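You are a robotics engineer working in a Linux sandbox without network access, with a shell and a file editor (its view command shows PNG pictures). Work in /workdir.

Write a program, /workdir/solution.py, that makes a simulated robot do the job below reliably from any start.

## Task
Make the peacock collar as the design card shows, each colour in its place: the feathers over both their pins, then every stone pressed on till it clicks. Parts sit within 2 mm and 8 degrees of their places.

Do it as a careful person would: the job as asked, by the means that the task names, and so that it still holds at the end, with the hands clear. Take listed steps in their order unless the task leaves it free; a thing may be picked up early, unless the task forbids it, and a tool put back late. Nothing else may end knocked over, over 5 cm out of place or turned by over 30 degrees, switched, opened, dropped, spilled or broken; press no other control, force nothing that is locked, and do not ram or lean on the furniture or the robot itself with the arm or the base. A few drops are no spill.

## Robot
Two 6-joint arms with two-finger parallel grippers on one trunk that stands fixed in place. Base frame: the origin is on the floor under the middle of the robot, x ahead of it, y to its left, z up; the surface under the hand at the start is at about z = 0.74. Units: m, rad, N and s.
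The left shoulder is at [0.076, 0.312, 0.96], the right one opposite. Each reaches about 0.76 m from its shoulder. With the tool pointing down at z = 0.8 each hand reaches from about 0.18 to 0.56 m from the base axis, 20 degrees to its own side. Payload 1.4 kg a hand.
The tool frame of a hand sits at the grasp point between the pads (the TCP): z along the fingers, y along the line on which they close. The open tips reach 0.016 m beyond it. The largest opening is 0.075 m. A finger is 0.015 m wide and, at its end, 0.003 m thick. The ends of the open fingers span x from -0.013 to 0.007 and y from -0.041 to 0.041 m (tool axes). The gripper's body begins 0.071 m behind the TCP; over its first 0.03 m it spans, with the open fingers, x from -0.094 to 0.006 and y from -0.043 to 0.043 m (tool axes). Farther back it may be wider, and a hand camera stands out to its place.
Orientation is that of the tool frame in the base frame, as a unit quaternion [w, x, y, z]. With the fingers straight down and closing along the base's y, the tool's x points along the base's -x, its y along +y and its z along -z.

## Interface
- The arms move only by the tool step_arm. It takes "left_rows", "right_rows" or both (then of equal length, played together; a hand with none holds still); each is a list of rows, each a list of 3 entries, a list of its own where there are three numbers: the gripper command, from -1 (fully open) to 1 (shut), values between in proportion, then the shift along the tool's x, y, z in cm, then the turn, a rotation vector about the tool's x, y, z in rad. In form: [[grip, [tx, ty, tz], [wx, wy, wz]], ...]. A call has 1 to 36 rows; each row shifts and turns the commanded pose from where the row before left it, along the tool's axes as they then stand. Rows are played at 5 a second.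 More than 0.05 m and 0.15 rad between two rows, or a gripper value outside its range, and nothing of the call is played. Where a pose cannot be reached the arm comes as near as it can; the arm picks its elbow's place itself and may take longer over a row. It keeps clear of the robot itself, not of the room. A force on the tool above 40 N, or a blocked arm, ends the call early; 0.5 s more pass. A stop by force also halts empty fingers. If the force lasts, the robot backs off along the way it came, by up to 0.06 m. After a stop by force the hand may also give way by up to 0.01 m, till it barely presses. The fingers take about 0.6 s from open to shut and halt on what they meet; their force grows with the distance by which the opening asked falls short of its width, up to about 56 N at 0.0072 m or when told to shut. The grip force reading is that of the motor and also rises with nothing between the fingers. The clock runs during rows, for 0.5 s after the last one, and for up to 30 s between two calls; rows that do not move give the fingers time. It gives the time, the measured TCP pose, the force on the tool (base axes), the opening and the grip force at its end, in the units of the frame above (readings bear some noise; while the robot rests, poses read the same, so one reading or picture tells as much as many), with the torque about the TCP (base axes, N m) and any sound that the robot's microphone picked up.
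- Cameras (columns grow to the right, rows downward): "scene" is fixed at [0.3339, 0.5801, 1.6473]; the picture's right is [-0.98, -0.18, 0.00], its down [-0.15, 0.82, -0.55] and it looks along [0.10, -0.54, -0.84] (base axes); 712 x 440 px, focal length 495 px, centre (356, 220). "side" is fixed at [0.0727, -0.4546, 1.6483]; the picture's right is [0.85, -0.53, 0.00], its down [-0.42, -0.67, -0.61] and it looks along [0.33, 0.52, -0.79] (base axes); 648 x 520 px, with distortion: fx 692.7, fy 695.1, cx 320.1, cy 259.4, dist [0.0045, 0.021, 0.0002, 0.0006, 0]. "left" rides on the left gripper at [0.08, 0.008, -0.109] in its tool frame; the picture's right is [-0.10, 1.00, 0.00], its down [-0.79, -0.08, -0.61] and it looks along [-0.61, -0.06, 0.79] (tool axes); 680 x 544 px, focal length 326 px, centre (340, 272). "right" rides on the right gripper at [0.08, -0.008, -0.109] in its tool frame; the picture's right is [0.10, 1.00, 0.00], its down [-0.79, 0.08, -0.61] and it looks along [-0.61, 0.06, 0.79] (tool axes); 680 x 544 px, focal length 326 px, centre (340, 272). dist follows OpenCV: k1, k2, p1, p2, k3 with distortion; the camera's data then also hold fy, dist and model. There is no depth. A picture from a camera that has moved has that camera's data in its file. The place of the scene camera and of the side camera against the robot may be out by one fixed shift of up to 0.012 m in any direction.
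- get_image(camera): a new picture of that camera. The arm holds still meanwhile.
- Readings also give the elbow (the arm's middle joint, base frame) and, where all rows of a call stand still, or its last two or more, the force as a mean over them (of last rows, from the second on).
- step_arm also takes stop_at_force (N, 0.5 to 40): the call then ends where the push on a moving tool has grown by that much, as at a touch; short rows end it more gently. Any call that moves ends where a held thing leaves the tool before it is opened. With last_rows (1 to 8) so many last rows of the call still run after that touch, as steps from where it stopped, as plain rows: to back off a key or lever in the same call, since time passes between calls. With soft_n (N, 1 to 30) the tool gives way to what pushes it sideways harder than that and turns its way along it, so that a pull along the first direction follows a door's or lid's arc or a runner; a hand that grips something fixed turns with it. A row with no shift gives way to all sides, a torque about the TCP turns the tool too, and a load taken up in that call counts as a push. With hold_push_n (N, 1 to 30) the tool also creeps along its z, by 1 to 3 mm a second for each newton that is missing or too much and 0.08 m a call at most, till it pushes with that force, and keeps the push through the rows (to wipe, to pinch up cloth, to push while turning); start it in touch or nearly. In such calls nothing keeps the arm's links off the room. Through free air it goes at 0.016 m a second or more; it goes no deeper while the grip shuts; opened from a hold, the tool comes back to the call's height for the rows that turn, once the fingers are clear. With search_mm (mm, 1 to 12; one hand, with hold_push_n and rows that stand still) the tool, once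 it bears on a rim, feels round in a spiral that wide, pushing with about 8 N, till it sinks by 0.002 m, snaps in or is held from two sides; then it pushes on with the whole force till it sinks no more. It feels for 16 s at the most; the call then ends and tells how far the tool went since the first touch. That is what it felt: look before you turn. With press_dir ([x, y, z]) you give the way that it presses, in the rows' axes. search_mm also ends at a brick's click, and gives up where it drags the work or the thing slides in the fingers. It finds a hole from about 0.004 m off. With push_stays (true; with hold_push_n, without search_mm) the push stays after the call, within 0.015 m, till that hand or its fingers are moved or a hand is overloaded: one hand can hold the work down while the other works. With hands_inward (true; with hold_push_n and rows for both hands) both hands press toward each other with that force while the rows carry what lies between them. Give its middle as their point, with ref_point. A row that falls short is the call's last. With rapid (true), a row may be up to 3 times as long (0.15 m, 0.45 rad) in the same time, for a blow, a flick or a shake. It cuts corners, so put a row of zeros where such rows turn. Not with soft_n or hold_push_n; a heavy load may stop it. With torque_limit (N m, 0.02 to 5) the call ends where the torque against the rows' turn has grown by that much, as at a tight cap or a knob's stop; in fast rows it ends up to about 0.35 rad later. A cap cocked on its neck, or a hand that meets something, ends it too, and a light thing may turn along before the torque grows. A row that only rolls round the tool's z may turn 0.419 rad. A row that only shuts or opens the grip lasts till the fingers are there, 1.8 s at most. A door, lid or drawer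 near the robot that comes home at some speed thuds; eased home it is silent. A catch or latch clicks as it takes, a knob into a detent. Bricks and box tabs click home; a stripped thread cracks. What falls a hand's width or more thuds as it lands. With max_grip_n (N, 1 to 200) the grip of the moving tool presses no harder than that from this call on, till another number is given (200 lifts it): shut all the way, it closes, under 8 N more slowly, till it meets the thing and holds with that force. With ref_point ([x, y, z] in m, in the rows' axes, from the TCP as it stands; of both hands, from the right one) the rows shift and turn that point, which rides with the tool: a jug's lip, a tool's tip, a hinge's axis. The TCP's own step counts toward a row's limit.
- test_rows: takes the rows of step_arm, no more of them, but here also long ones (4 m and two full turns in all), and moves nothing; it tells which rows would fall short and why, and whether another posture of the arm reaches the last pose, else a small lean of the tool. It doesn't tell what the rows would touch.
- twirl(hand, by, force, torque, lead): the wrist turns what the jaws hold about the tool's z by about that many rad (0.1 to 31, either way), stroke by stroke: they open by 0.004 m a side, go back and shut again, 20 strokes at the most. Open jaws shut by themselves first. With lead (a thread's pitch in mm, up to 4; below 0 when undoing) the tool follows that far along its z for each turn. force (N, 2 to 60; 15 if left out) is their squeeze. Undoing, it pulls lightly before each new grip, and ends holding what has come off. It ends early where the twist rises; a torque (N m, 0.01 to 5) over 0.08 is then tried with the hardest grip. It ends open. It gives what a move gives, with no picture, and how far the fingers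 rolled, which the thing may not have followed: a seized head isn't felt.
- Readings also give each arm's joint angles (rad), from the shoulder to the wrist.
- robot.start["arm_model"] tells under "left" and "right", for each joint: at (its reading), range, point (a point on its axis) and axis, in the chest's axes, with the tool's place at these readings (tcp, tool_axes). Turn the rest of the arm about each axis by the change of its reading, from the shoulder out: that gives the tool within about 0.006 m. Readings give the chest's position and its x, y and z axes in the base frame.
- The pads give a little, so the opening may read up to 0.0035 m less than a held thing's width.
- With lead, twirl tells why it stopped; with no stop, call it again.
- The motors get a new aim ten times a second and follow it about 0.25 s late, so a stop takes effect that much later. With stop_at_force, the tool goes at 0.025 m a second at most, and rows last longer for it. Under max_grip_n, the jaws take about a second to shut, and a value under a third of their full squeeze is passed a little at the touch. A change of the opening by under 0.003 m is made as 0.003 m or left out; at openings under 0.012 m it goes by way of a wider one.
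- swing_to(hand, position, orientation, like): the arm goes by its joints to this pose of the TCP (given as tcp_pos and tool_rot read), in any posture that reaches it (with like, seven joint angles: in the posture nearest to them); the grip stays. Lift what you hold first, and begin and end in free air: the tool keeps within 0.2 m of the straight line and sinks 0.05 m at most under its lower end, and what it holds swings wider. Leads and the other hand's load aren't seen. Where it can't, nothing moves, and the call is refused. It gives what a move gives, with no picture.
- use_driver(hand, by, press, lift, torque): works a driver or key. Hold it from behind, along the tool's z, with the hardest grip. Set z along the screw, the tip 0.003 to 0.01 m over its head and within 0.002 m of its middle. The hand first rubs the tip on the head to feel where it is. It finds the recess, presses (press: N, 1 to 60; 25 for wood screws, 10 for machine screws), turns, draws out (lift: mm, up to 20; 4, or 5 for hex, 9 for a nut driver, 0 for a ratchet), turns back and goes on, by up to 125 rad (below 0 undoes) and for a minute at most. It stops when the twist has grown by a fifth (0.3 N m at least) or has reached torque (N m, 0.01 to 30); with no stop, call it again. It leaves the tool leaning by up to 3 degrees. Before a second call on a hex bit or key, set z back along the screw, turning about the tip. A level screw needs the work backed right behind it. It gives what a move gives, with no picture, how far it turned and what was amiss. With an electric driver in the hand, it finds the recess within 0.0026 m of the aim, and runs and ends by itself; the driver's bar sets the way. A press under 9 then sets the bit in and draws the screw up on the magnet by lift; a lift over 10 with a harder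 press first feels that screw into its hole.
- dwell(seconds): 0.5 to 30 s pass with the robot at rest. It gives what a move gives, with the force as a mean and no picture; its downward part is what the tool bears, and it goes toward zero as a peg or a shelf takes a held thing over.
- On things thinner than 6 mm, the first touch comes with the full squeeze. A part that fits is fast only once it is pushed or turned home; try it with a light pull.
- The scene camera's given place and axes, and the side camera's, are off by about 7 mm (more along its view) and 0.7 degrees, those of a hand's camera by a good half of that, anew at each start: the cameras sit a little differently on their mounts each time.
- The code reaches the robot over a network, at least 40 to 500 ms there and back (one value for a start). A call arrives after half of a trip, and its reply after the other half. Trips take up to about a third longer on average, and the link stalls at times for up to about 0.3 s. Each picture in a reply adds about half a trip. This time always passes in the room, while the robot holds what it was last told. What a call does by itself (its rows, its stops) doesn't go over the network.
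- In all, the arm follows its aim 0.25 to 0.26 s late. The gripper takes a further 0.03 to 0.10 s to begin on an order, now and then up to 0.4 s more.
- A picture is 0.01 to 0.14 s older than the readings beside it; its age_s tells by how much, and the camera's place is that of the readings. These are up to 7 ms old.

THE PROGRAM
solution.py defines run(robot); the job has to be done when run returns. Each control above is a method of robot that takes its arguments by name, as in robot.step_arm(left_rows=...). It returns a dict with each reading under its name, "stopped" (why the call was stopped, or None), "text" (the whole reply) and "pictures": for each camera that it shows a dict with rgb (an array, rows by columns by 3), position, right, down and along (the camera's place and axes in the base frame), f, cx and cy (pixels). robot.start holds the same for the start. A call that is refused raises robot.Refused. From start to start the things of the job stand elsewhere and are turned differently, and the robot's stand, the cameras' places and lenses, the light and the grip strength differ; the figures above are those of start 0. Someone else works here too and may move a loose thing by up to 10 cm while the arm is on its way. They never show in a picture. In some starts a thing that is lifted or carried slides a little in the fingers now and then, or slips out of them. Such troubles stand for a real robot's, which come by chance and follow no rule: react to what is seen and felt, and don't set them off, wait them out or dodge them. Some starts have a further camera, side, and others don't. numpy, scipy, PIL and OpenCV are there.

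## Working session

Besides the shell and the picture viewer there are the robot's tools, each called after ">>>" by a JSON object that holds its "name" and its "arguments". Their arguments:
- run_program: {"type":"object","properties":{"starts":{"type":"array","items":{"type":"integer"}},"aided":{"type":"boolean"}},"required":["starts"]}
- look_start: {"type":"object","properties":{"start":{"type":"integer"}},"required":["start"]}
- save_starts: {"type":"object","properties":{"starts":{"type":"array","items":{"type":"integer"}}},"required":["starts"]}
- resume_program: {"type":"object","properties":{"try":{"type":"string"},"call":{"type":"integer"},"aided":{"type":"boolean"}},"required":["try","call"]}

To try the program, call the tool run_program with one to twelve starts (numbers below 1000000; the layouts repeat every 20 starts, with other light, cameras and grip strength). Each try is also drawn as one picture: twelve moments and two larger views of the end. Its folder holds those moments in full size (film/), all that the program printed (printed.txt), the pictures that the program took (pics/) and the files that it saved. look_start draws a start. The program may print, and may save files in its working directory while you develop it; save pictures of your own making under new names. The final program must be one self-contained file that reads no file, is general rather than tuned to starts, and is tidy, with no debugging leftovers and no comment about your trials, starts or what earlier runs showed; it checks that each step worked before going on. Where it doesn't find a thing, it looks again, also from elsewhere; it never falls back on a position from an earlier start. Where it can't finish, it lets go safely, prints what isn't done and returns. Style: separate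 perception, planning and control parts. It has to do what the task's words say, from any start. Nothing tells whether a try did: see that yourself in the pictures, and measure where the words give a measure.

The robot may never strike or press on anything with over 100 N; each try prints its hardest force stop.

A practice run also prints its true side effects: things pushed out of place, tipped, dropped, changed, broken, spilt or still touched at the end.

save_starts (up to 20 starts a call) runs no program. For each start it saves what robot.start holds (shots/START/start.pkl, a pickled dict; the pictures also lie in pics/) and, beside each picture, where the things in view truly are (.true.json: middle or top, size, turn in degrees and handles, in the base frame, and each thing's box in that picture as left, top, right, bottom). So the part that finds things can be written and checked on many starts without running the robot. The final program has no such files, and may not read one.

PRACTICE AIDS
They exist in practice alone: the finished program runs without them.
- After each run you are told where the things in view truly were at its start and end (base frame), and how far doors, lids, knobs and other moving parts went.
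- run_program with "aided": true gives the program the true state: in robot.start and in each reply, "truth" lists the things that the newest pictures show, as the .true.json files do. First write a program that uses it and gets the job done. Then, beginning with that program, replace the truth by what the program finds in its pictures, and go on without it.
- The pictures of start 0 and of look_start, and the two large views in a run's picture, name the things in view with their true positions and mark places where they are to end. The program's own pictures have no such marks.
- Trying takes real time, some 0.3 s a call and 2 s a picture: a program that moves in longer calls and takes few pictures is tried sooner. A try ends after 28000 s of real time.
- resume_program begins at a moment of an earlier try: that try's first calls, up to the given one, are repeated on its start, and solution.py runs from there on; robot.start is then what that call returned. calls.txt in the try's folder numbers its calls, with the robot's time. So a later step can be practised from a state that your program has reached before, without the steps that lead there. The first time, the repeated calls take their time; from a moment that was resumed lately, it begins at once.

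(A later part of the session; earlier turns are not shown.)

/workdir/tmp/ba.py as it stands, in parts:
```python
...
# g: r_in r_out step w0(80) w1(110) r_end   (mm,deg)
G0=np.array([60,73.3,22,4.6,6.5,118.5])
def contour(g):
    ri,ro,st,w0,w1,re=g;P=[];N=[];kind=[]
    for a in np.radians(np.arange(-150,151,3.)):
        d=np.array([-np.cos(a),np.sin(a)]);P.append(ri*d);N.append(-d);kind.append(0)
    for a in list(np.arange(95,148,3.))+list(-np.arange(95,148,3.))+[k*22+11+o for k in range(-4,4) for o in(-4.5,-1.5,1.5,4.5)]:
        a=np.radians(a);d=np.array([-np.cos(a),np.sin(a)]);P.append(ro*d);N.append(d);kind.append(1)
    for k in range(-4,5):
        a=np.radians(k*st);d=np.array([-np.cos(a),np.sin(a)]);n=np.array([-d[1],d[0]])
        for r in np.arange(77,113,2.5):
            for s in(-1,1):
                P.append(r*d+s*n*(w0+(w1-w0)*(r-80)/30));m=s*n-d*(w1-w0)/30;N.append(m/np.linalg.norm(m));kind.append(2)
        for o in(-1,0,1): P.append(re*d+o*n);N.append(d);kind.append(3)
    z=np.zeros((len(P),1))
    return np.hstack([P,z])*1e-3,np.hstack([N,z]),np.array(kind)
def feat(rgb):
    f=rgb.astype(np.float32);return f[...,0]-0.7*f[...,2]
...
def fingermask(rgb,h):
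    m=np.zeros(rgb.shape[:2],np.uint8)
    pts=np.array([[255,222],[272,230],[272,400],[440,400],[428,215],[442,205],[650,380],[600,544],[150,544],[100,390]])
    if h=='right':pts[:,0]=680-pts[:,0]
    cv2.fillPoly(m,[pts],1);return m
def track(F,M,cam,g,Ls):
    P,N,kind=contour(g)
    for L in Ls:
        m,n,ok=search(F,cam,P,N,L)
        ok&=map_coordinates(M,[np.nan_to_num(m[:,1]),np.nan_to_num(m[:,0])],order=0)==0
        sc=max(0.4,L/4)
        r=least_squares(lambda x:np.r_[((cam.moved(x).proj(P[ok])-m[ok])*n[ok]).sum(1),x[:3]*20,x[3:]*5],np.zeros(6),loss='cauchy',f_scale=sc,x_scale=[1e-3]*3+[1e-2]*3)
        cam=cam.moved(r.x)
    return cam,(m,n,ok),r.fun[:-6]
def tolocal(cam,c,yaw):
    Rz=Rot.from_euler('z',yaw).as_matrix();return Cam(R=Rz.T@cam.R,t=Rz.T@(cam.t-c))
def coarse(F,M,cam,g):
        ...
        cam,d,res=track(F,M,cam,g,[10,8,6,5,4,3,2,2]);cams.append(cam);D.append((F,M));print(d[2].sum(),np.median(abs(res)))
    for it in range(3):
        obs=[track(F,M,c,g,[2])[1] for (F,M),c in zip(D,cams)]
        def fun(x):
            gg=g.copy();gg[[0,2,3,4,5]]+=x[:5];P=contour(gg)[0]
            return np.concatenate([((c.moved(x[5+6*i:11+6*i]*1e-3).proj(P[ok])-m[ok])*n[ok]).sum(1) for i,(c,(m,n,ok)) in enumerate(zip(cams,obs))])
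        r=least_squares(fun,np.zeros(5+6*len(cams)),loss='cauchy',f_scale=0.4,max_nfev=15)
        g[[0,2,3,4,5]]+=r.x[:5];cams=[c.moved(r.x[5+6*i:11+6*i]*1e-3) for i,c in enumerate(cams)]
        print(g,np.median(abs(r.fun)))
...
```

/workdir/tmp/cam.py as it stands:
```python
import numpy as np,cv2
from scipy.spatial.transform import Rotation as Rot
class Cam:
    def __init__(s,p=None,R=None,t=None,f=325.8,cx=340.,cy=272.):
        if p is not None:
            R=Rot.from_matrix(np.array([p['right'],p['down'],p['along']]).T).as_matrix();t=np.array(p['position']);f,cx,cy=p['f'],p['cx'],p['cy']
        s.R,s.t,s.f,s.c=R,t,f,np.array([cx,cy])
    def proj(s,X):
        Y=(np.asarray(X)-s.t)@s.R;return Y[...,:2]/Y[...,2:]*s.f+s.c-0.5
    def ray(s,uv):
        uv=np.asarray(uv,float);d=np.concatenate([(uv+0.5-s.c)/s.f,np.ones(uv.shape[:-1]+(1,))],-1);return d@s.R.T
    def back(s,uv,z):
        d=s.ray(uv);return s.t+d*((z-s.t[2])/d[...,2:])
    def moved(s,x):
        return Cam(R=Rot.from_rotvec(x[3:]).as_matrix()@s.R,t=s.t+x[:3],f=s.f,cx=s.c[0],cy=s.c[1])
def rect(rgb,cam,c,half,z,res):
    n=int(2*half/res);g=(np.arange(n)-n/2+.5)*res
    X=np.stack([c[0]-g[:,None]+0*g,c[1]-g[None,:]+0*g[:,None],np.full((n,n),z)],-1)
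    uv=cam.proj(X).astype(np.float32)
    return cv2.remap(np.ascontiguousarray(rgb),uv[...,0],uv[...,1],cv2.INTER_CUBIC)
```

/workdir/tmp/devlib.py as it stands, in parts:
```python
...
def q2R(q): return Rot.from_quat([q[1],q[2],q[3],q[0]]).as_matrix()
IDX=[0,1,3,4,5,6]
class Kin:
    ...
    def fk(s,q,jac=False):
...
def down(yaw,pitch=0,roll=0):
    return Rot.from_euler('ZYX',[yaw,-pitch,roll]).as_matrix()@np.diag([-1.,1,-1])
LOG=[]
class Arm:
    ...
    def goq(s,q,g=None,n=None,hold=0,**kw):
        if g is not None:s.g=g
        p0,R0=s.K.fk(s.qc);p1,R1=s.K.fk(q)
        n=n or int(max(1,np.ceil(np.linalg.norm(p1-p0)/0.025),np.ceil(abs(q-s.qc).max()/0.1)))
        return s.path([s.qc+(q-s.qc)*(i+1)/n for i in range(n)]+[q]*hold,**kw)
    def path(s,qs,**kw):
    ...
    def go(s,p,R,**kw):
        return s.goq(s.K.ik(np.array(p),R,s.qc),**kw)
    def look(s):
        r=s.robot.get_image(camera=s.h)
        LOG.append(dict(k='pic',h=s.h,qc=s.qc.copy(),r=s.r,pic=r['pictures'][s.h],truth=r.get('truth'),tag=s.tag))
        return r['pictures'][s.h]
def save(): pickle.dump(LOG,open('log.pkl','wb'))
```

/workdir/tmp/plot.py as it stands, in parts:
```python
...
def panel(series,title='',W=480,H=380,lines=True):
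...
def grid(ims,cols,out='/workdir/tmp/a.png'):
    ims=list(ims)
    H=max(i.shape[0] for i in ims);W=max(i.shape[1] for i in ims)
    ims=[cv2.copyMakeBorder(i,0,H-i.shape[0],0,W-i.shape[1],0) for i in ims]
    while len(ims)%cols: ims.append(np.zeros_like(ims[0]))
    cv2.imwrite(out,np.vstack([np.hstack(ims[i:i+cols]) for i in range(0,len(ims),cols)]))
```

View /workdir/tmp/a.png

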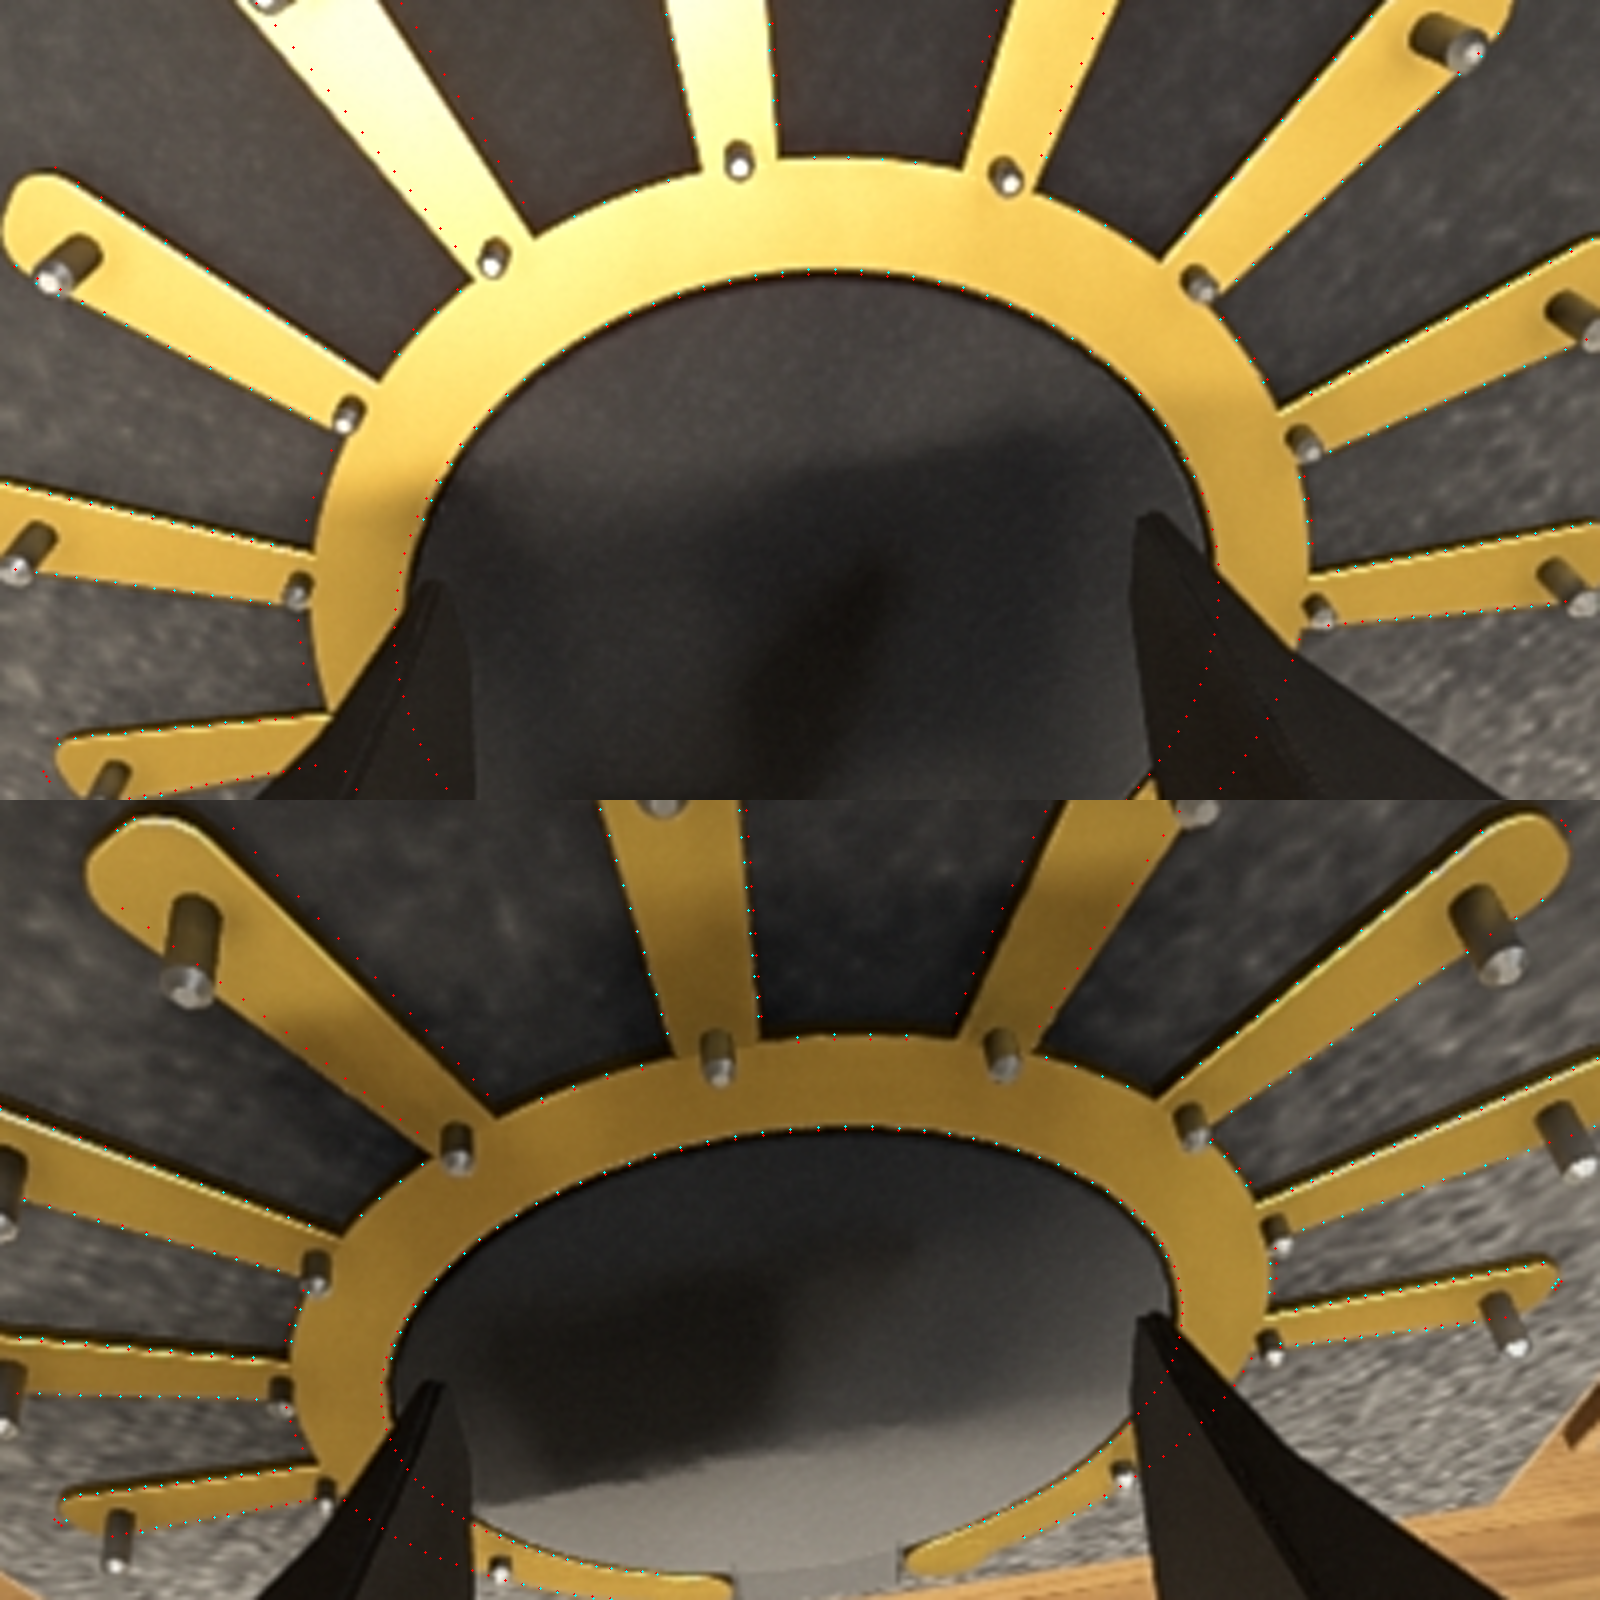

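```bash
cd /workdir; python3 - <<'E'
import re
s=open('tmp/ba.py').read()
s=s.replace("G0=np.array([60,73.3,22,4.6,6.5,118.5])","G0=np.array([60,73.3,24.5,4.9,6.5,117,46,67.5,89])")
s=s.replace("ri,ro,st,w0,w1,re=g;","ri,ro,a1,w0,w1,re,a2,a3,a4=g;ANG=np.array([-a4,-a3,-a2,-a1,0,a1,a2,a3,a4]);")
s=s.replace("[k*22+11+o for k in range(-4,4) for o in(-4.5,-1.5,1.5,4.5)]","[k+o for k in (-78.5,-57,-35.5,-12.3,12.3,35.5,57,78.5) for o in(-4.5,-1.5,1.5,4.5)]")
s=s.replace("np.radians(k*st)","np.radians(ANG[k+4])")
s=s.replace("gg[[0,2,3,4,5]]+=x[:5]","gg[[0,2,3,4,5,6,7,8]]+=x[:8]").replace("g[[0,2,3,4,5]]+=r.x[:5]","g[[0,2,3,4,5,6,7,8]]+=r.x[:8]").replace("x[5+6*i:11+6*i]","x[8+6*i:14+6*i]").replace("np.zeros(5+6*len","np.zeros(8+6*len")
s=s.replace("        ok&=map_coord","        v=cam.t-P;ok&=~((kind==0)&((v*N).sum(1)>0))\n        ok&=map_coord")
s=s.replace("track(F,M,c,g,[2])","track(F,M,c,g,[4,3,2])").replace("for it in range(3)","for it in range(4)")
open('tmp/ba.py','w').write(s)
E
time python3 tmp/ba.py
```

```text
334 0.28994364722005994
317 0.3326260753381011
329 0.3079350585064964
240 0.360106238587947
140 0.2702992531502782
354 0.262837079984637
319 0.3105880873366594
309 0.4069088542285977
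290 0.31284752130293036
296 0.3386302273166375
303 0.37237836997627805
309 0.3563879673866861
306 0.37291854346201947
320 0.3414744374764591
333 0.3689249568571591
338 0.4160826873223372
283 0.31767567604388425
[ 60.26  73.3   23.98   4.94   6.56 117.47  45.96  67.96  89.97] 0.10930280574398826
[ 60.27  73.3   23.99   4.94   6.57 117.48  45.98  67.96  89.94] 0.10485941911896499
[ 60.27  73.3   23.99   4.94   6.57 117.48  45.98  67.96  89.94] 0.10488077552835849
[ 60.27  73.3   23.99   4.94   6.57 117.48  45.98  67.96  89.94] 0.10488159001895195
left [0.63 0.74 1.11 1.3  1.56 0.63] cam [ -4.11 -14.43  -3.24] tip [-2.18 -8.5  -2.43] rot [ 2.52 -0.86  0.32]
left [0.63 0.78 1.23 1.12 1.56 0.63] cam [ -3.53 -14.01  -3.29] tip [-1.71 -8.04 -2.58] rot [ 2.53 -0.81  0.36]
left [0.66 0.78 1.43 0.94 1.56 0.65] cam [ -3.25 -14.42  -4.14] tip [-1.31 -8.47 -3.35] rot [ 2.52 -0.86  0.32]
left [0.62 0.89 1.22 1.02 1.56 0.62] cam [ -4.25 -14.88  -3.85] tip [-2.06 -9.46 -2.84] rot [ 2.41 -1.01  0.17]
left [0.65 0.72 1.46 0.74 1.74 0.62] cam [ -3.51 -12.43  -3.  ] tip [-2.47 -5.8  -2.4 ] rot [ 2.94 -0.54  0.84]
left [0.82 0.48 1.96 0.4  1.88 0.76] cam [ -3.9  -14.98  -3.31] tip [-2.25 -8.22 -1.53] rot [ 3.23 -1.07  1.07]
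left [ 0.65  0.37  2.1   0.24  1.56 -0.04] cam [-11.46 -15.85   0.05] tip [ -7.5  -10.22  -1.58] rot [ 2.79 -1.64  1.1 ]
left [ 0.65  0.77  1.39  0.96  1.56 -0.05] cam [ -9.07 -16.18  -0.96] tip [ -5.71 -11.54  -1.67] rot [ 2.08 -1.48  0.16]
left [ 0.69  0.78  1.37  0.98  1.57 -0.8 ] cam [-11.92 -11.51   1.13] tip [-7.96 -7.97 -1.22] rot [ 1.63 -1.52  0.47]
left [ 0.48  0.55  1.84  0.56  1.24 -0.98] cam [-16.11 -11.21   2.25] tip [-11.96  -8.54  -1.61] rot [ 1.79 -1.67  0.77]
left [ 0.68  0.83  1.13  1.18  1.57 -0.83] cam [-11.86 -11.19   0.74] tip [-8.16 -7.73 -1.61] rot [ 1.6  -1.45  0.38]
left [0.6  0.71 1.36 1.09 1.57 1.2 ] cam [ -3.35 -12.56  -5.95] tip [-2.53 -7.13 -3.74] rot [ 2.55 -0.36 -0.06]
left [0.76 0.7  1.5  0.96 1.76 1.66] cam [  1.05 -10.37  -6.27] tip [ 0.6  -4.94 -2.67] rot [ 2.64 -0.08  0.45]
right [0.68 0.84 1.06 1.23 1.58 0.68] cam [ -8.05  -2.93 -10.77] tip [-1.96 -5.43 -6.58] rot [-1.02 -2.89 -0.24]
right [0.77 0.71 1.51 0.79 1.7  0.75] cam [ -7.27  -4.34 -10.09] tip [-2.38 -5.75 -5.39] rot [-0.35 -2.63 -0.43]
right [0.72 0.77 1.37 0.89 1.58 0.02] cam [-10.07  -0.96  -8.46] tip [-3.64 -2.41 -5.08] rot [-0.58 -3.14 -0.23]
right [ 0.7   0.77  1.39  0.91  1.51 -0.79] cam [-11.38   0.05  -3.97] tip [-4.38 -0.97 -4.3 ] rot [-0.49 -3.32 -0.19]
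real	0m17.423s
user	0m22.039s
sys	0m0.163s
```

```bash
cd /workdir; cat > tmp/pins.py <<'E'
import sys;sys.path.insert(0,'tmp')
from ba import *
L=pickle.load(open('runs/004_start3/log.pkl','rb'))
Pc=[e for e in L if e['k']=='pic' and e['tag']=='collar']
g,cs=pickle.load(open('tmp/ba.pkl','rb'));ims=[]
A=np.radians([-90,-68,-46,-24,0,24,46,68,90])
def cell(i,a,r,rad,h,rt,ch):
    e=Pc[i];c=Cam(R=cs[i][0],t=cs[i][1]);rgb=e['pic']['rgb']
    b=np.array([-np.cos(a)*r,np.sin(a)*r,0])*1e-3
    u=c.proj(b+[0,0,h/2e3]).round().astype(int);S=7;H=18
    im=cv2.resize(cv2.getRectSubPix(np.ascontiguousarray(rgb[:,:,::-1]),(2*H+1,2*H+1),(float(u[0]),float(u[1]))),None,fx=S,fy=S,interpolation=cv2.INTER_CUBIC)
    t=np.linspace(0,6.283,17)[:-1]
    for rr,z,col in((rad,0,(0,0,255)),(rad,h-ch,(0,255,0)),(rt,h,(255,0,0))):
        for p in c.proj(b+np.c_[rr*np.cos(t),rr*np.sin(t),z+0*t]*1e-3):
            cv2.circle(im,tuple(((p-u+H+.5)*S-.5).round().astype(int)),1,col,-1)
    return im
V=[(5,3),(5,2),(5,5),(6,5),(2,2),(9,8)]
ims=[cell(i,A[k],111.3,2,11,1,1.2) for i,k in V]+[cell(i,A[k],75.3,1.5,6.5,0.7,1) for i,k in V]
ims+=[cell(i,np.radians(a),66.8,2,5,1,1.2) for i,a in[(9,125),(8,125),(10,125),(16,-125),(1,-125),(0,125)]]
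grid(ims,6)
E
python3 tmp/pins.py
cat > tmp/ramp.py <<'E'
import sys;sys.path.insert(0,'tmp')
from ba import *
L=pickle.load(open('runs/004_start3/log.pkl','rb'))
g,cs=pickle.load(open('tmp/ba.pkl','rb'));C=np.array([0.392,0.028,0.757])
cam=None;out=[]
for e in L:
    if e['k']=='pic' and e['tag']=='ramp':
        F=feat(e['pic']['rgb']);M=fingermask(F,e['h']);c0=tolocal(Cam(e['pic']),C,0.04)
        cam=coarse(F,M,c0,g) if cam is None else Cam(R=c0.R@dR,t=c0.t+dt)
        cam,d,res=track(F,M,cam,g,[8,6,4,3,2,2]);dR=c0.R.T@cam.R;dt=cam.t-c0.t
        Rt=q2R(e['r'][e['h']+'_tool_rot']);pt=np.array(e['r'][e['h']+'_tcp_pos']);cw=Cam(e['pic']);tip=cw.R.T@(pt+Rt@[0,0,0.016]-cw.t)
        out.append(np.r_[(cam.t+cam.R@tip-c0.t-c0.R@tip)*1e3,np.degrees(Rot.from_matrix(cam.R@c0.R.T).as_rotvec()),(cam.t+cam.R@tip)*1e3])
out=np.array(out);x=np.arange(len(out))
grid([panel([(x,out[:,k]-out[0,k]) for k in range(j,j+3)],t) for j,t in((0,'tip true-read mm xyz'),(3,'rot true-read deg'),(6,'tip true mm'))],3,'tmp/b.png')
E
python3 tmp/ramp.py
```

```text
(no output)
```

View /workdir/tmp/a.png

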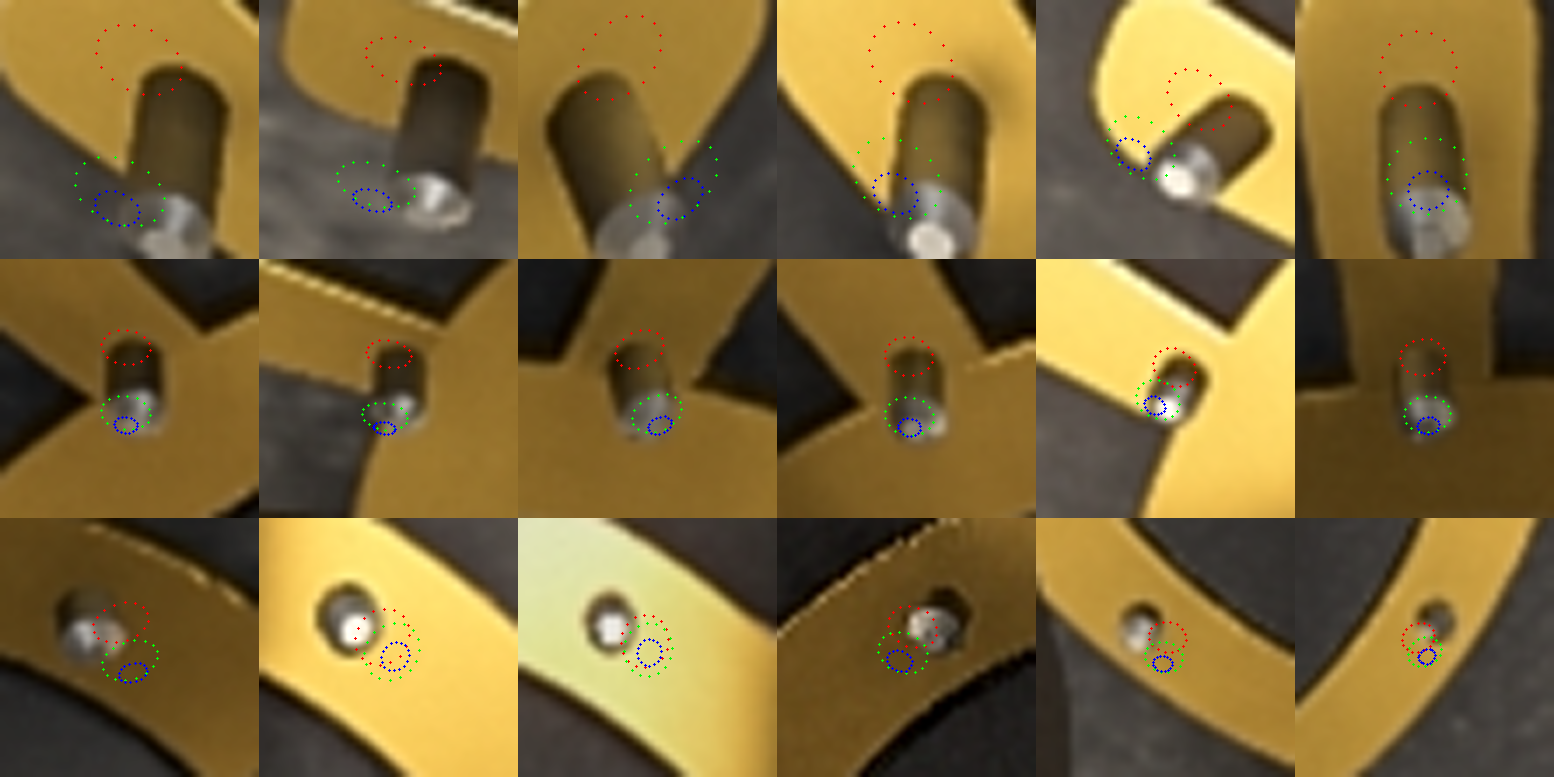

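View /workdir/tmp/b.png

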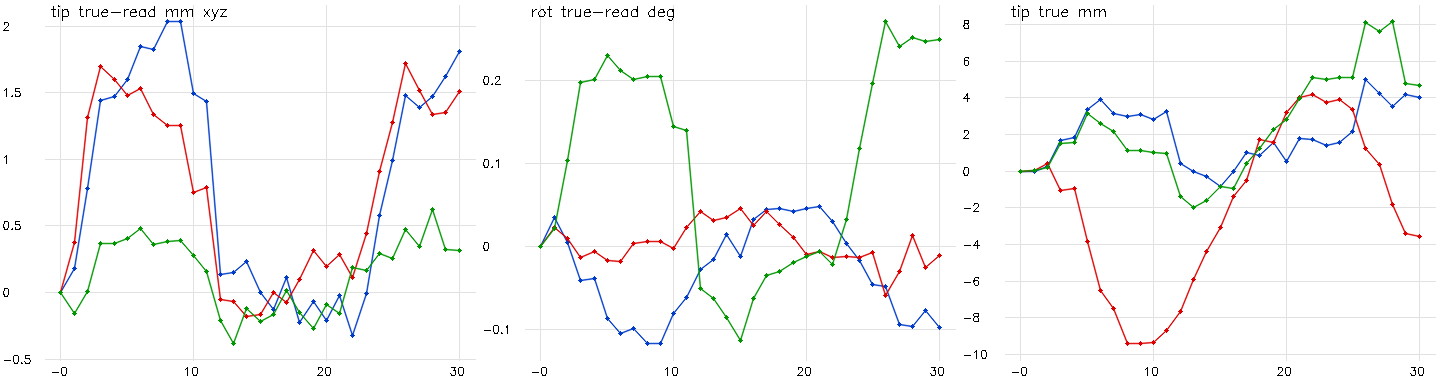

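```bash
cd /workdir; cat > tmp/pins2.py <<'E'
import sys;sys.path.insert(0,'tmp')
from ba import *
L=pickle.load(open('runs/004_start3/log.pkl','rb'))
Pc=[e for e in L if e['k']=='pic' and e['tag']=='collar']
g,cs=pickle.load(open('tmp/ba.pkl','rb'))
A=np.radians([-90,-68,-46,-24,0,24,46,68,90])
# analysis by synthesis: silhouette of pin vs gold
def sil(c,a,x):
    r,rad,h,ch,rt,da=x;a=a+np.sign(a)*np.radians(da)
    b=np.array([-np.cos(a)*r,np.sin(a)*r,0])*1e-3;t=np.linspace(0,2*np.pi,49)[:-1]
    P=np.vstack([b+np.c_[rr*np.cos(t),rr*np.sin(t),z+0*t]*1e-3 for rr,z in((rad,0),(rad,h-ch),(rt,h))])
    uv=c.proj(P);d=np.c_[np.cos(t[::2]),np.sin(t[::2])]
    return uv,d
def sd(uv,m):
    hull=uv[cv2.convexHull(uv.astype(np.float32),returnPoints=False)[:,0]]
    e=np.roll(hull,-1,0)-hull;n=np.c_[e[:,1],-e[:,0]];n/=np.linalg.norm(n,axis=1)[:,None]+1e-12
    return ((m[:,None]-hull[None])*n[None]).sum(2).max(1),hull,n,e
def ongold(c,m):
    X=c.back(m,0)*1e3;r=np.hypot(X[:,0],X[:,1]);a=np.arctan2(X[:,1],-X[:,0]);da=abs(a[:,None]-A).min(1)
    return ((r>61.5)&(r<72))|((r>70)&(r<114)&(da*r<4+(r-80)*.054))
for name,x,angs in(('stud',[108.6,2.1,11,1.3,1,0],A),('pin',[74.5,1.6,6.5,1,.7,0],A),('band',[66.8,2.1,5,1.3,1,0],np.radians([-122,122]))):
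  x=np.array(x,float)
  for it in range(3):
    obs=[]
    for e,(R,t) in zip(Pc,cs):
        c=Cam(R=R,t=t);rgb=e['pic']['rgb'].astype(np.float32);F=rgb[...,0]-rgb[...,2]*1.0;M=fingermask(F,e['h'])
        for a in angs:
            uv,_=sil(c,a,x)
            if uv.min()<8 or uv[:,0].max()>670 or uv[:,1].max()>530 or M[uv[:,1].astype(int),uv[:,0].astype(int)].any():continue
            _,hull,n,ed=sd(uv,uv[:1]);l=np.linalg.norm(ed,axis=1);cl=np.r_[0,np.cumsum(l)];ss=np.arange(0,cl[-1],1.5);j=np.searchsorted(cl,ss,'right')-1
            p=hull[j]+ed[j]*((ss-cl[j])/l[j])[:,None];n=n[j];s=np.arange(-4,4.1,.25)
            X=p[:,None]+s[None,:,None]*n[:,None];pr=map_coordinates(F,[X[...,1],X[...,0]],order=1);gr=gaussian_filter1d(pr,2,axis=1,order=1)[:,8:-8]
            i=gr.argmax(1);m=p+s[8:-8][i][:,None]*n;ok=(gr.max(1)>3)&ongold(c,p+2*n)
            obs.append((c,a,m[ok]))
    r=least_squares(lambda y:np.r_[np.concatenate([sd(sil(c,a,y)[0],m)[0] for c,a,m in obs]),(y-x)*.3],x,loss='cauchy',f_scale=.4,diff_step=None,x_scale=1,max_nfev=12);x=r.x
  print(name,x,len(r.fun),np.median(abs(r.fun)))
E
time python3 tmp/pins2.py
```

```text
stud [108.58   2.02  11.06   1.25   1.     0.03] 2046 0.2516597287969352
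pin [74.41  1.52  5.29  1.03  1.35  0.05] 1645 0.25399699199873504
band [66.95  1.86  4.39  0.67  1.41  0.02] 295 0.274637345732509
real	0m5.833s
user	0m8.886s
sys	0m0.075s
```

```bash
cd /workdir; cat > tmp/fe0.py <<'E'
import sys;sys.path.insert(0,'tmp')
from ba import *
L=pickle.load(open('runs/004_start3/log.pkl','rb'))
P=[e for e in L if e['k']=='pic' and e['tag']=='parts']
ims=[]
for i,c,rv,dt in((1,(0.44,0.276),(2.5,-0.9,0.3),(-3.5,-14,-3.3)),(11,(0.283,-0.187),(-1,-2.8,-.2),(-8,-3,-10)),(12,(0.283,-0.187),(-1,-2.8,-.2),(-8,-3,-10))):
    cam=Cam(P[i]['pic']).moved(np.r_[np.array(dt)*1e-3,np.radians(rv)])
    im=rect(P[i]['pic']['rgb'][:,:,::-1],cam,c,0.052,0.761,0.000125)[:,150:-150]
    ims.append(im)
grid(ims,3)
E
python3 tmp/fe0.py
```

```text
(no output)
```

View /workdir/tmp/a.png

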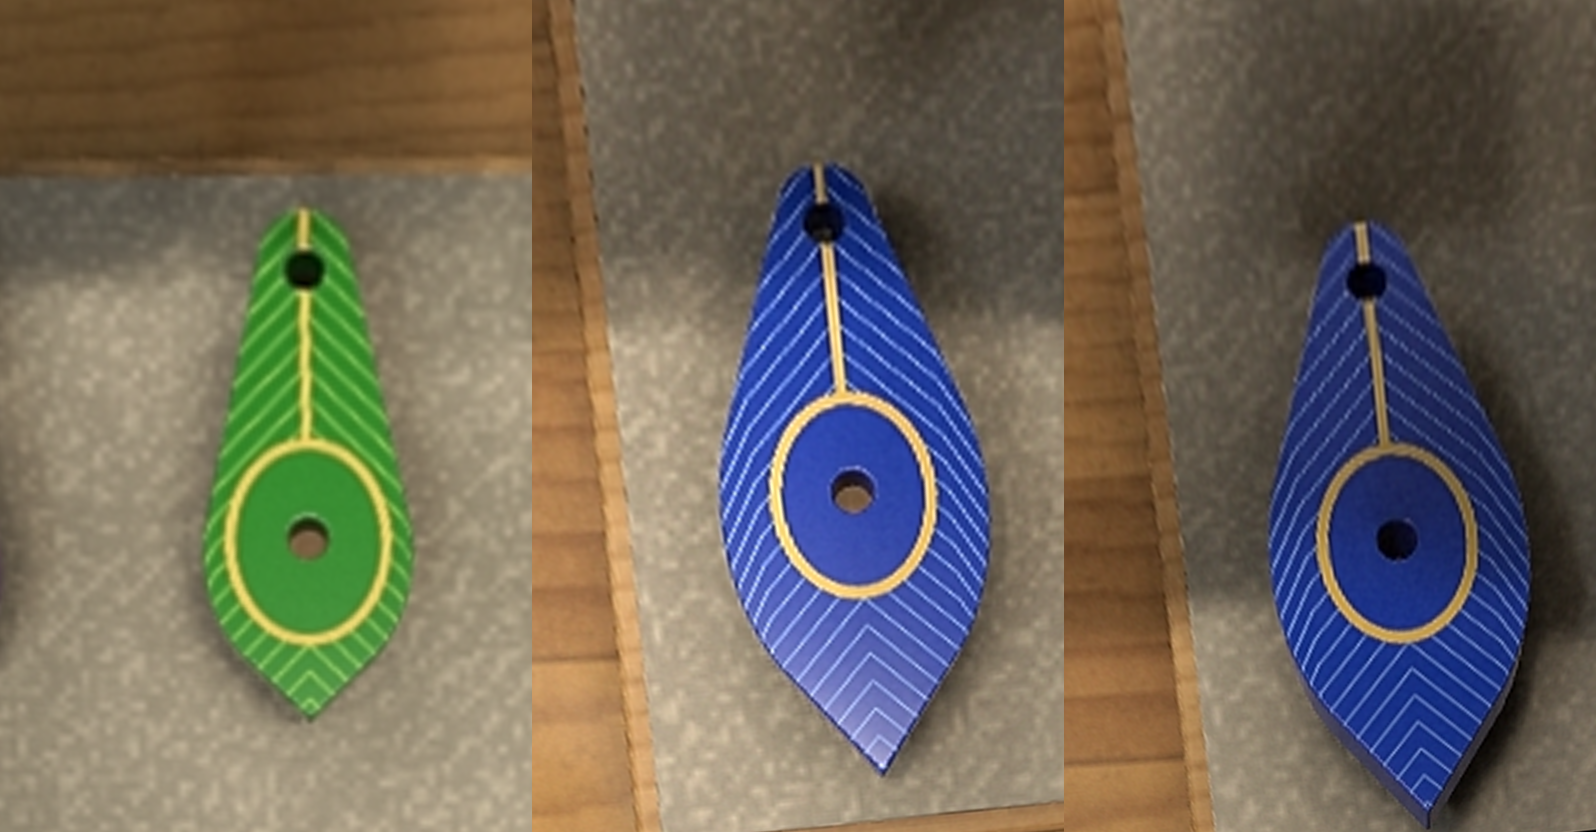

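```bash
cd /workdir; cat > tmp/an4.py <<'E'
import pickle,sys;sys.path.insert(0,'tmp')
from kin import *
from plot import *
np.set_printoptions(suppress=True,linewidth=200,precision=2)
st=pickle.load(open('shots/3/start.pkl','rb'));K=Kin(st,'left')
L=pickle.load(open('runs/004_start3/log.pkl','rb'))
E=[];T=[]
for e in L:
    if e['k']=='move' and e['h']=='left':
        r=e['r'];q=np.array(r['left_joint angles'])[IDX];J=K.fk(q,True)[2]
        E.append(e['qc']-q);T.append(J.T@np.r_[r['left_ft_force'],r['left_torque']])
E=np.array(E);T=np.array(T)
for i in range(6): print(i,np.polyfit(E[:,i],-T[:,i],1),np.corrcoef(E[:,i],T[:,i])[0,1].round(2), T[:,i].std().round(3))
E
python3 tmp/an4.py
cat tmp/devlib.py > solution.py; cat >> solution.py <<'E'
def run(robot):
    try: main(robot)
    finally: save()
def main(robot):
    L=Arm(robot,'left');R=Arm(robot,'right');rng=np.random.default_rng(0)
    R.go([0.3,-0.32,0.95],down(0))
    L.go((0.36,0.06,0.83),down(-0.3,0.15))
    q0=L.qc.copy();J=L.K.fk(q0,True)[2];up=np.linalg.solve(J,[0,0,1,0,0,0])
    DB=np.array([4,20,16,8,8,7])*1e-3
    sg=np.sign(-up);sg[[0,4,5]]=1
    for name,lift,n in(('A',0.012,1),('B',0.012,3),('C',0.025,2)):
        L.tag=name
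        for k in range(12):
            t=q0+rng.uniform(-5,5,6)*1e-3
            b=t+up*lift-sg*DB; b[[0,4,5]]-=np.array([0.012,0.02,0.02])
            m=t+up*lift+sg*DB; m[1:4]=b[1:4]
            e=t+sg*DB
            L.path([b,b,m]+[m+(e-m)*(i+1)/n for i in range(n)]+[e]);LOG[-1]['t']=t
            L.look()
    L.tag='W'
    L.goq(q0,n=1)
    for k in range(14):
        t=q0.copy();t[3:]+=rng.uniform(-5,5,3)*1e-3
        b=t.copy();b[3:]-=0.03
        e=t.copy();e[3:]+=DB[3:]
        L.path([b,b,e,e,e,t]);LOG[-1]['t']=t
        L.look()
    L.tag='P'
    for amp in (0.8,1.0,1.2,1.4,1.6,1.8,2.0,2.3):
        for s in (1,1,-1,-1):
            q=np.array(L.r['left_joint angles'])[IDX]
            L.path([q,q+s*amp*np.array([6,19,16,11,10,10])*1e-3,q]);LOG[-1]['t']=(q,amp,s)
E
```

```text
0 [ 7.19 -0.01] -0.15 0.21
1 [-7.08 -0.08] 0.38 0.244
2 [38.32  0.03] -0.73 0.468
3 [-25.01  -0.03] 0.64 0.34
4 [-1.38 -0.  ] 0.11 0.091
5 [4.75 0.  ] -0.63 0.053
```

>>> {"name": "run_program", "arguments": {"starts": [3]}}

```text
start 3: the program crashed; ended at 55 s after 53 calls; force stops 0; side effects: none; picture: runs/005_start3/film.png
truly, at the start (base frame, m): large feather drop middle [0.283, -0.187, 0.758], turned -176.0 degrees; feather drop middle [0.44, 0.276, 0.758], turned 178.0 degrees; feather drop middle [0.433, -0.274, 0.758], turned -176.0 degrees; feather drop middle [0.443, 0.381, 0.758], turned 178.0 degrees; feather drop middle [0.426, -0.17, 0.758], turned -176.0 degrees; feather drop middle [0.439, 0.225, 0.758], turned 178.0 degrees; feather drop middle [0.436, -0.325, 0.758], turned -176.0 degrees; feather drop middle [0.442, 0.33, 0.758], turned 178.0 degrees; feather drop middle [0.429, -0.221, 0.758], turned -176.0 degrees; snap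 stone middle [0.344, 0.28, 0.76], turned 88.0 degrees; snap stone middle [0.288, 0.232, 0.76], turned 88.0 degrees; snap stone middle [0.337, -0.279, 0.76], turned 94.0 degrees; snap stone middle [0.29, 0.327, 0.76], turned 88.0 degrees; snap stone middle [0.285, -0.332, 0.76], turned 94.0 degrees; snap stone middle [0.343, 0.23, 0.76], turned 88.0 degrees; snap stone middle [0.279, -0.238, 0.76], turned 94.0 degrees
truly, at the end (base frame, m): large feather drop middle [0.283, -0.187, 0.758], turned -176.0 degrees; feather drop middle [0.44, 0.276, 0.758], turned 178.0 degrees; feather drop middle [0.433, -0.274, 0.758], turned -176.0 degrees; feather drop middle [0.443, 0.381, 0.758], turned 178.0 degrees; feather drop middle [0.426, -0.17, 0.758], turned -176.0 degrees; feather drop middle [0.439, 0.225, 0.758], turned 178.0 degrees; feather drop middle [0.436, -0.325, 0.758], turned -176.0 degrees; feather drop middle [0.442, 0.33, 0.758], turned 178.0 degrees; feather drop middle [0.429, -0.221, 0.758], turned -176.0 degrees; snap stone middle [0.344, 0.28, 0.76], turned 88.0 degrees; snap stone middle [0.288, 0.232, 0.76], turned 88.0 degrees; snap stone middle [0.337, -0.279, 0.76], turned 94.0 degrees; snap stone middle [0.29, 0.327, 0.76], turned 88.0 degrees; snap stone middle [0.285, -0.332, 0.76], turned 94.0 degrees; snap stone middle [0.343, 0.23, 0.76], turned 88.0 degrees; snap stone middle [0.279, -0.238, 0.76], turned 94.0 degrees
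Traceback (most recent call last):
  File "solution.py", line 61, in run
    try: main(robot)
         ~~~~^^^^^^^
  File "solution.py", line 77, in main
    L.path([b,b,m]+[m+(e-m)*(i+1)/n for i in range(n)]+[e]);LOG[-1]['t']=t
    ~~~~~~^^^^^^^^^^^^^^^^^^^^^^^^^^^^^^^^^^^^^^^^^^^^^^^^^
  File "solution.py", line 49, in path
    s.r=r=s.robot.step_arm(**{s.h+'_rows':rows},**kw)
          ~~~~~~~~~~~~~~~~^^^^^^^^^^^^^^^^^^^^^^^^^^^
Refused: row 1 steps farther than a row can; nothing moved
```

```bash
cd /workdir; cat > tmp/an5.py <<'E'
import sys;sys.path.insert(0,'tmp')
from ba import *
np.set_printoptions(precision=1)
L=pickle.load(open(sys.argv[1]+'/log.pkl','rb'));st=pickle.load(open('shots/3/start.pkl','rb'));K=Kin(st,'left')
g,cs=pickle.load(open('tmp/ba.pkl','rb'));C=np.array([0.392,0.028,0.757])
cam=None;out={}
for a,e in zip(L,L[1:]):
    if e['k']=='pic':
        F=feat(e['pic']['rgb']);M=fingermask(F,e['h']);c0=tolocal(Cam(e['pic']),C,0.04)
        cam=coarse(F,M,c0,g) if cam is None else Cam(R=c0.R@dR,t=c0.t+dt)
        cam,d,res=track(F,M,cam,g,[8,6,4,3,2,2]);dR=c0.R.T@cam.R;dt=cam.t-c0.t
        Rt=q2R(e['r'][e['h']+'_tool_rot']);pt=np.array(e['r'][e['h']+'_tcp_pos']);cw=Cam(e['pic']);tip=cw.R.T@(pt+Rt@[0,0,0.016]-cw.t)
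        p,R=K.fk(a['t']);q=np.array(e['r']['left_joint angles'])[IDX]
        out.setdefault(e['tag'],[]).append(np.r_[(q-a['t'])*1e3,(Rot.from_euler('z',.04).apply(cam.t+cam.R@tip)+C-p-R@[0,0,.016])*1e3])
for k,v in out.items():
    v=np.array(v);print(k,'mean',v[1:].mean(0),'sd',v[1:].std(0));print(v[:8]-v[1:].mean(0))
for e in L:
    if e['tag']=='P':
        q,amp,s=e['t'];print(amp,s,(np.array(e['r']['left_joint angles'])[IDX]-q)*1e3*s)
E
python3 tmp/an5.py runs/005_start3
sed -i "s/for name,lift,n in((.*/for name,lift,n in(('C',0.022,2),):/; s/L.path(\[b,b,m\]+/L.path([(L.qc+b)\/2,b,b,m]+/" solution.py
```

```text
A mean [-0.8  4.5  7.3  0.   3.5  0.9 -5.7 -6.7 -4.6] sd [2.9 6.  5.2 4.9 1.6 2.2 0.8 1.1 1.8]
[[ 1.6 -4.1 -2.3  0.4 -1.8 -1.   1.1 -0.9  2. ]
 [-2.1 -3.7  2.7 -4.8  0.2 -2.9  1.8 -0.2  1. ]
 [ 2.4 -3.8  2.8 -1.2 -0.3  2.7 -0.8 -0.8  0.6]
 [-4.  -2.7  2.9  3.3 -1.3 -2.4 -0.6  2.3  0.4]
 [-5.2 -4.3  2.2  1.7 -3.5 -2.4  1.   0.8  1.5]
 [ 4.1  2.7 -5.2  4.3  0.1  3.  -1.1 -1.6 -0.2]
 [ 1.1  6.7 -6.2  1.   0.6  0.9  0.4 -0.6 -1.2]
 [-2.  -1.8  3.2  0.6 -0.9 -0.1 -0.1  1.   0.3]]
B mean [ 0.9  7.1  7.7  3.9  2.6  2.3 -7.4 -6.6 -5.6] sd [2.2 3.2 2.3 3.3 1.2 2.2 0.6 0.5 1.3]
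[[ 1.9 -3.6  6.7 -5.6  1.1 -0.3 -0.5  0.4 -0.5]
 [ 1.8  1.4  4.2 -6.3 -1.  -1.2 -0.1 -0.3 -1.5]
 [ 2.2  2.6 -2.4  1.3  1.1  1.3 -0.3 -0.3 -0.4]
 [ 2.  -5.7  2.6  0.   1.5 -0.9 -0.5 -0.4  1.7]
 [ 0.8  0.3 -2.2  2.4 -0.5  0.3 -0.1 -0.5  0.7]
 [ 3.3 -1.2 -1.9  5.3  1.9  4.3 -0.8 -0.7  0.8]
 [-0.1 -1.3  3.6 -1.6  0.1  1.5 -0.5  0.7 -0.1]
 [-1.3  7.9  0.4 -5.  -1.1  1.   0.4  0.5 -3.2]]
C mean [nan nan nan nan nan nan nan nan nan] sd [nan nan nan nan nan nan nan nan nan]
[[nan nan nan nan nan nan nan nan nan]]/workdir/tmp/an5.py:16: RuntimeWarning: Mean of empty slice.
  v=np.array(v);print(k,'mean',v[1:].mean(0),'sd',v[1:].std(0));print(v[:8]-v[1:].mean(0))
numpy/_core/_methods.py:136: RuntimeWarning: invalid value encountered in divide
  ret = um.true_divide(
numpy/_core/_methods.py:222: RuntimeWarning: Degrees of freedom <= 0 for slice
  ret = _var(a, axis=axis, dtype=dtype, out=out, ddof=ddof,
numpy/_core/_methods.py:180: RuntimeWarning: invalid value encountered in divide
  arrmean = um.true_divide(arrmean, div, out=arrmean,
numpy/_core/_methods.py:211: RuntimeWarning: invalid value encountered in divide
  ret = um.true_divide(
```

>>> {"name": "run_program", "arguments": {"starts": [3], "aided": true}}

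```text
start 3: the program ran to its end; ended at 101 s after 87 calls; force stops 0; side effects: none; picture: runs/006_start3/film.png
truly, at the start (base frame, m): large feather drop middle [0.283, -0.187, 0.758], turned -176.0 degrees; feather drop middle [0.44, 0.276, 0.758], turned 178.0 degrees; feather drop middle [0.433, -0.274, 0.758], turned -176.0 degrees; feather drop middle [0.443, 0.381, 0.758], turned 178.0 degrees; feather drop middle [0.426, -0.17, 0.758], turned -176.0 degrees; feather drop middle [0.439, 0.225, 0.758], turned 178.0 degrees; feather drop middle [0.436, -0.325, 0.758], turned -176.0 degrees; feather drop middle [0.442, 0.33, 0.758], turned 178.0 degrees; feather drop middle [0.429, -0.221, 0.758], turned -176.0 degrees; snap stone middle [0.344, 0.28, 0.76], turned 88.0 degrees; snap stone middle [0.288, 0.232, 0.76], turned 88.0 degrees; snap stone middle [0.337, -0.279, 0.76], turned 94.0 degrees; snap stone middle [0.29, 0.327, 0.76], turned 88.0 degrees; snap stone middle [0.285, -0.332, 0.76], turned 94.0 degrees; snap stone middle [0.343, 0.23, 0.76], turned 88.0 degrees; snap stone middle [0.279, -0.238, 0.76], turned 94.0 degrees
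truly, at the end (base frame, m): large feather drop middle [0.283, -0.187, 0.758], turned -176.0 degrees; feather drop middle [0.44, 0.276, 0.758], turned 178.0 degrees; feather drop middle [0.433, -0.274, 0.758], turned -176.0 degrees; feather drop middle [0.443, 0.381, 0.758], turned 178.0 degrees; feather drop middle [0.426, -0.17, 0.758], turned -176.0 degrees; feather drop middle [0.439, 0.225, 0.758], turned 178.0 degrees; feather drop middle [0.436, -0.325, 0.758], turned -176.0 degrees; feather drop middle [0.442, 0.33, 0.758], turned 178.0 degrees; feather drop middle [0.429, -0.221, 0.758], turned -176.0 degrees; snap stone middle [0.344, 0.28, 0.76], turned 88.0 degrees; snap stone middle [0.288, 0.232, 0.76], turned 88.0 degrees; snap stone middle [0.337, -0.279, 0.76], turned 94.0 degrees; snap stone middle [0.29, 0.327, 0.76], turned 88.0 degrees; snap stone middle [0.285, -0.332, 0.76], turned 94.0 degrees; snap stone middle [0.343, 0.23, 0.76], turned 88.0 degrees; snap stone middle [0.279, -0.238, 0.76], turned 94.0 degrees
```

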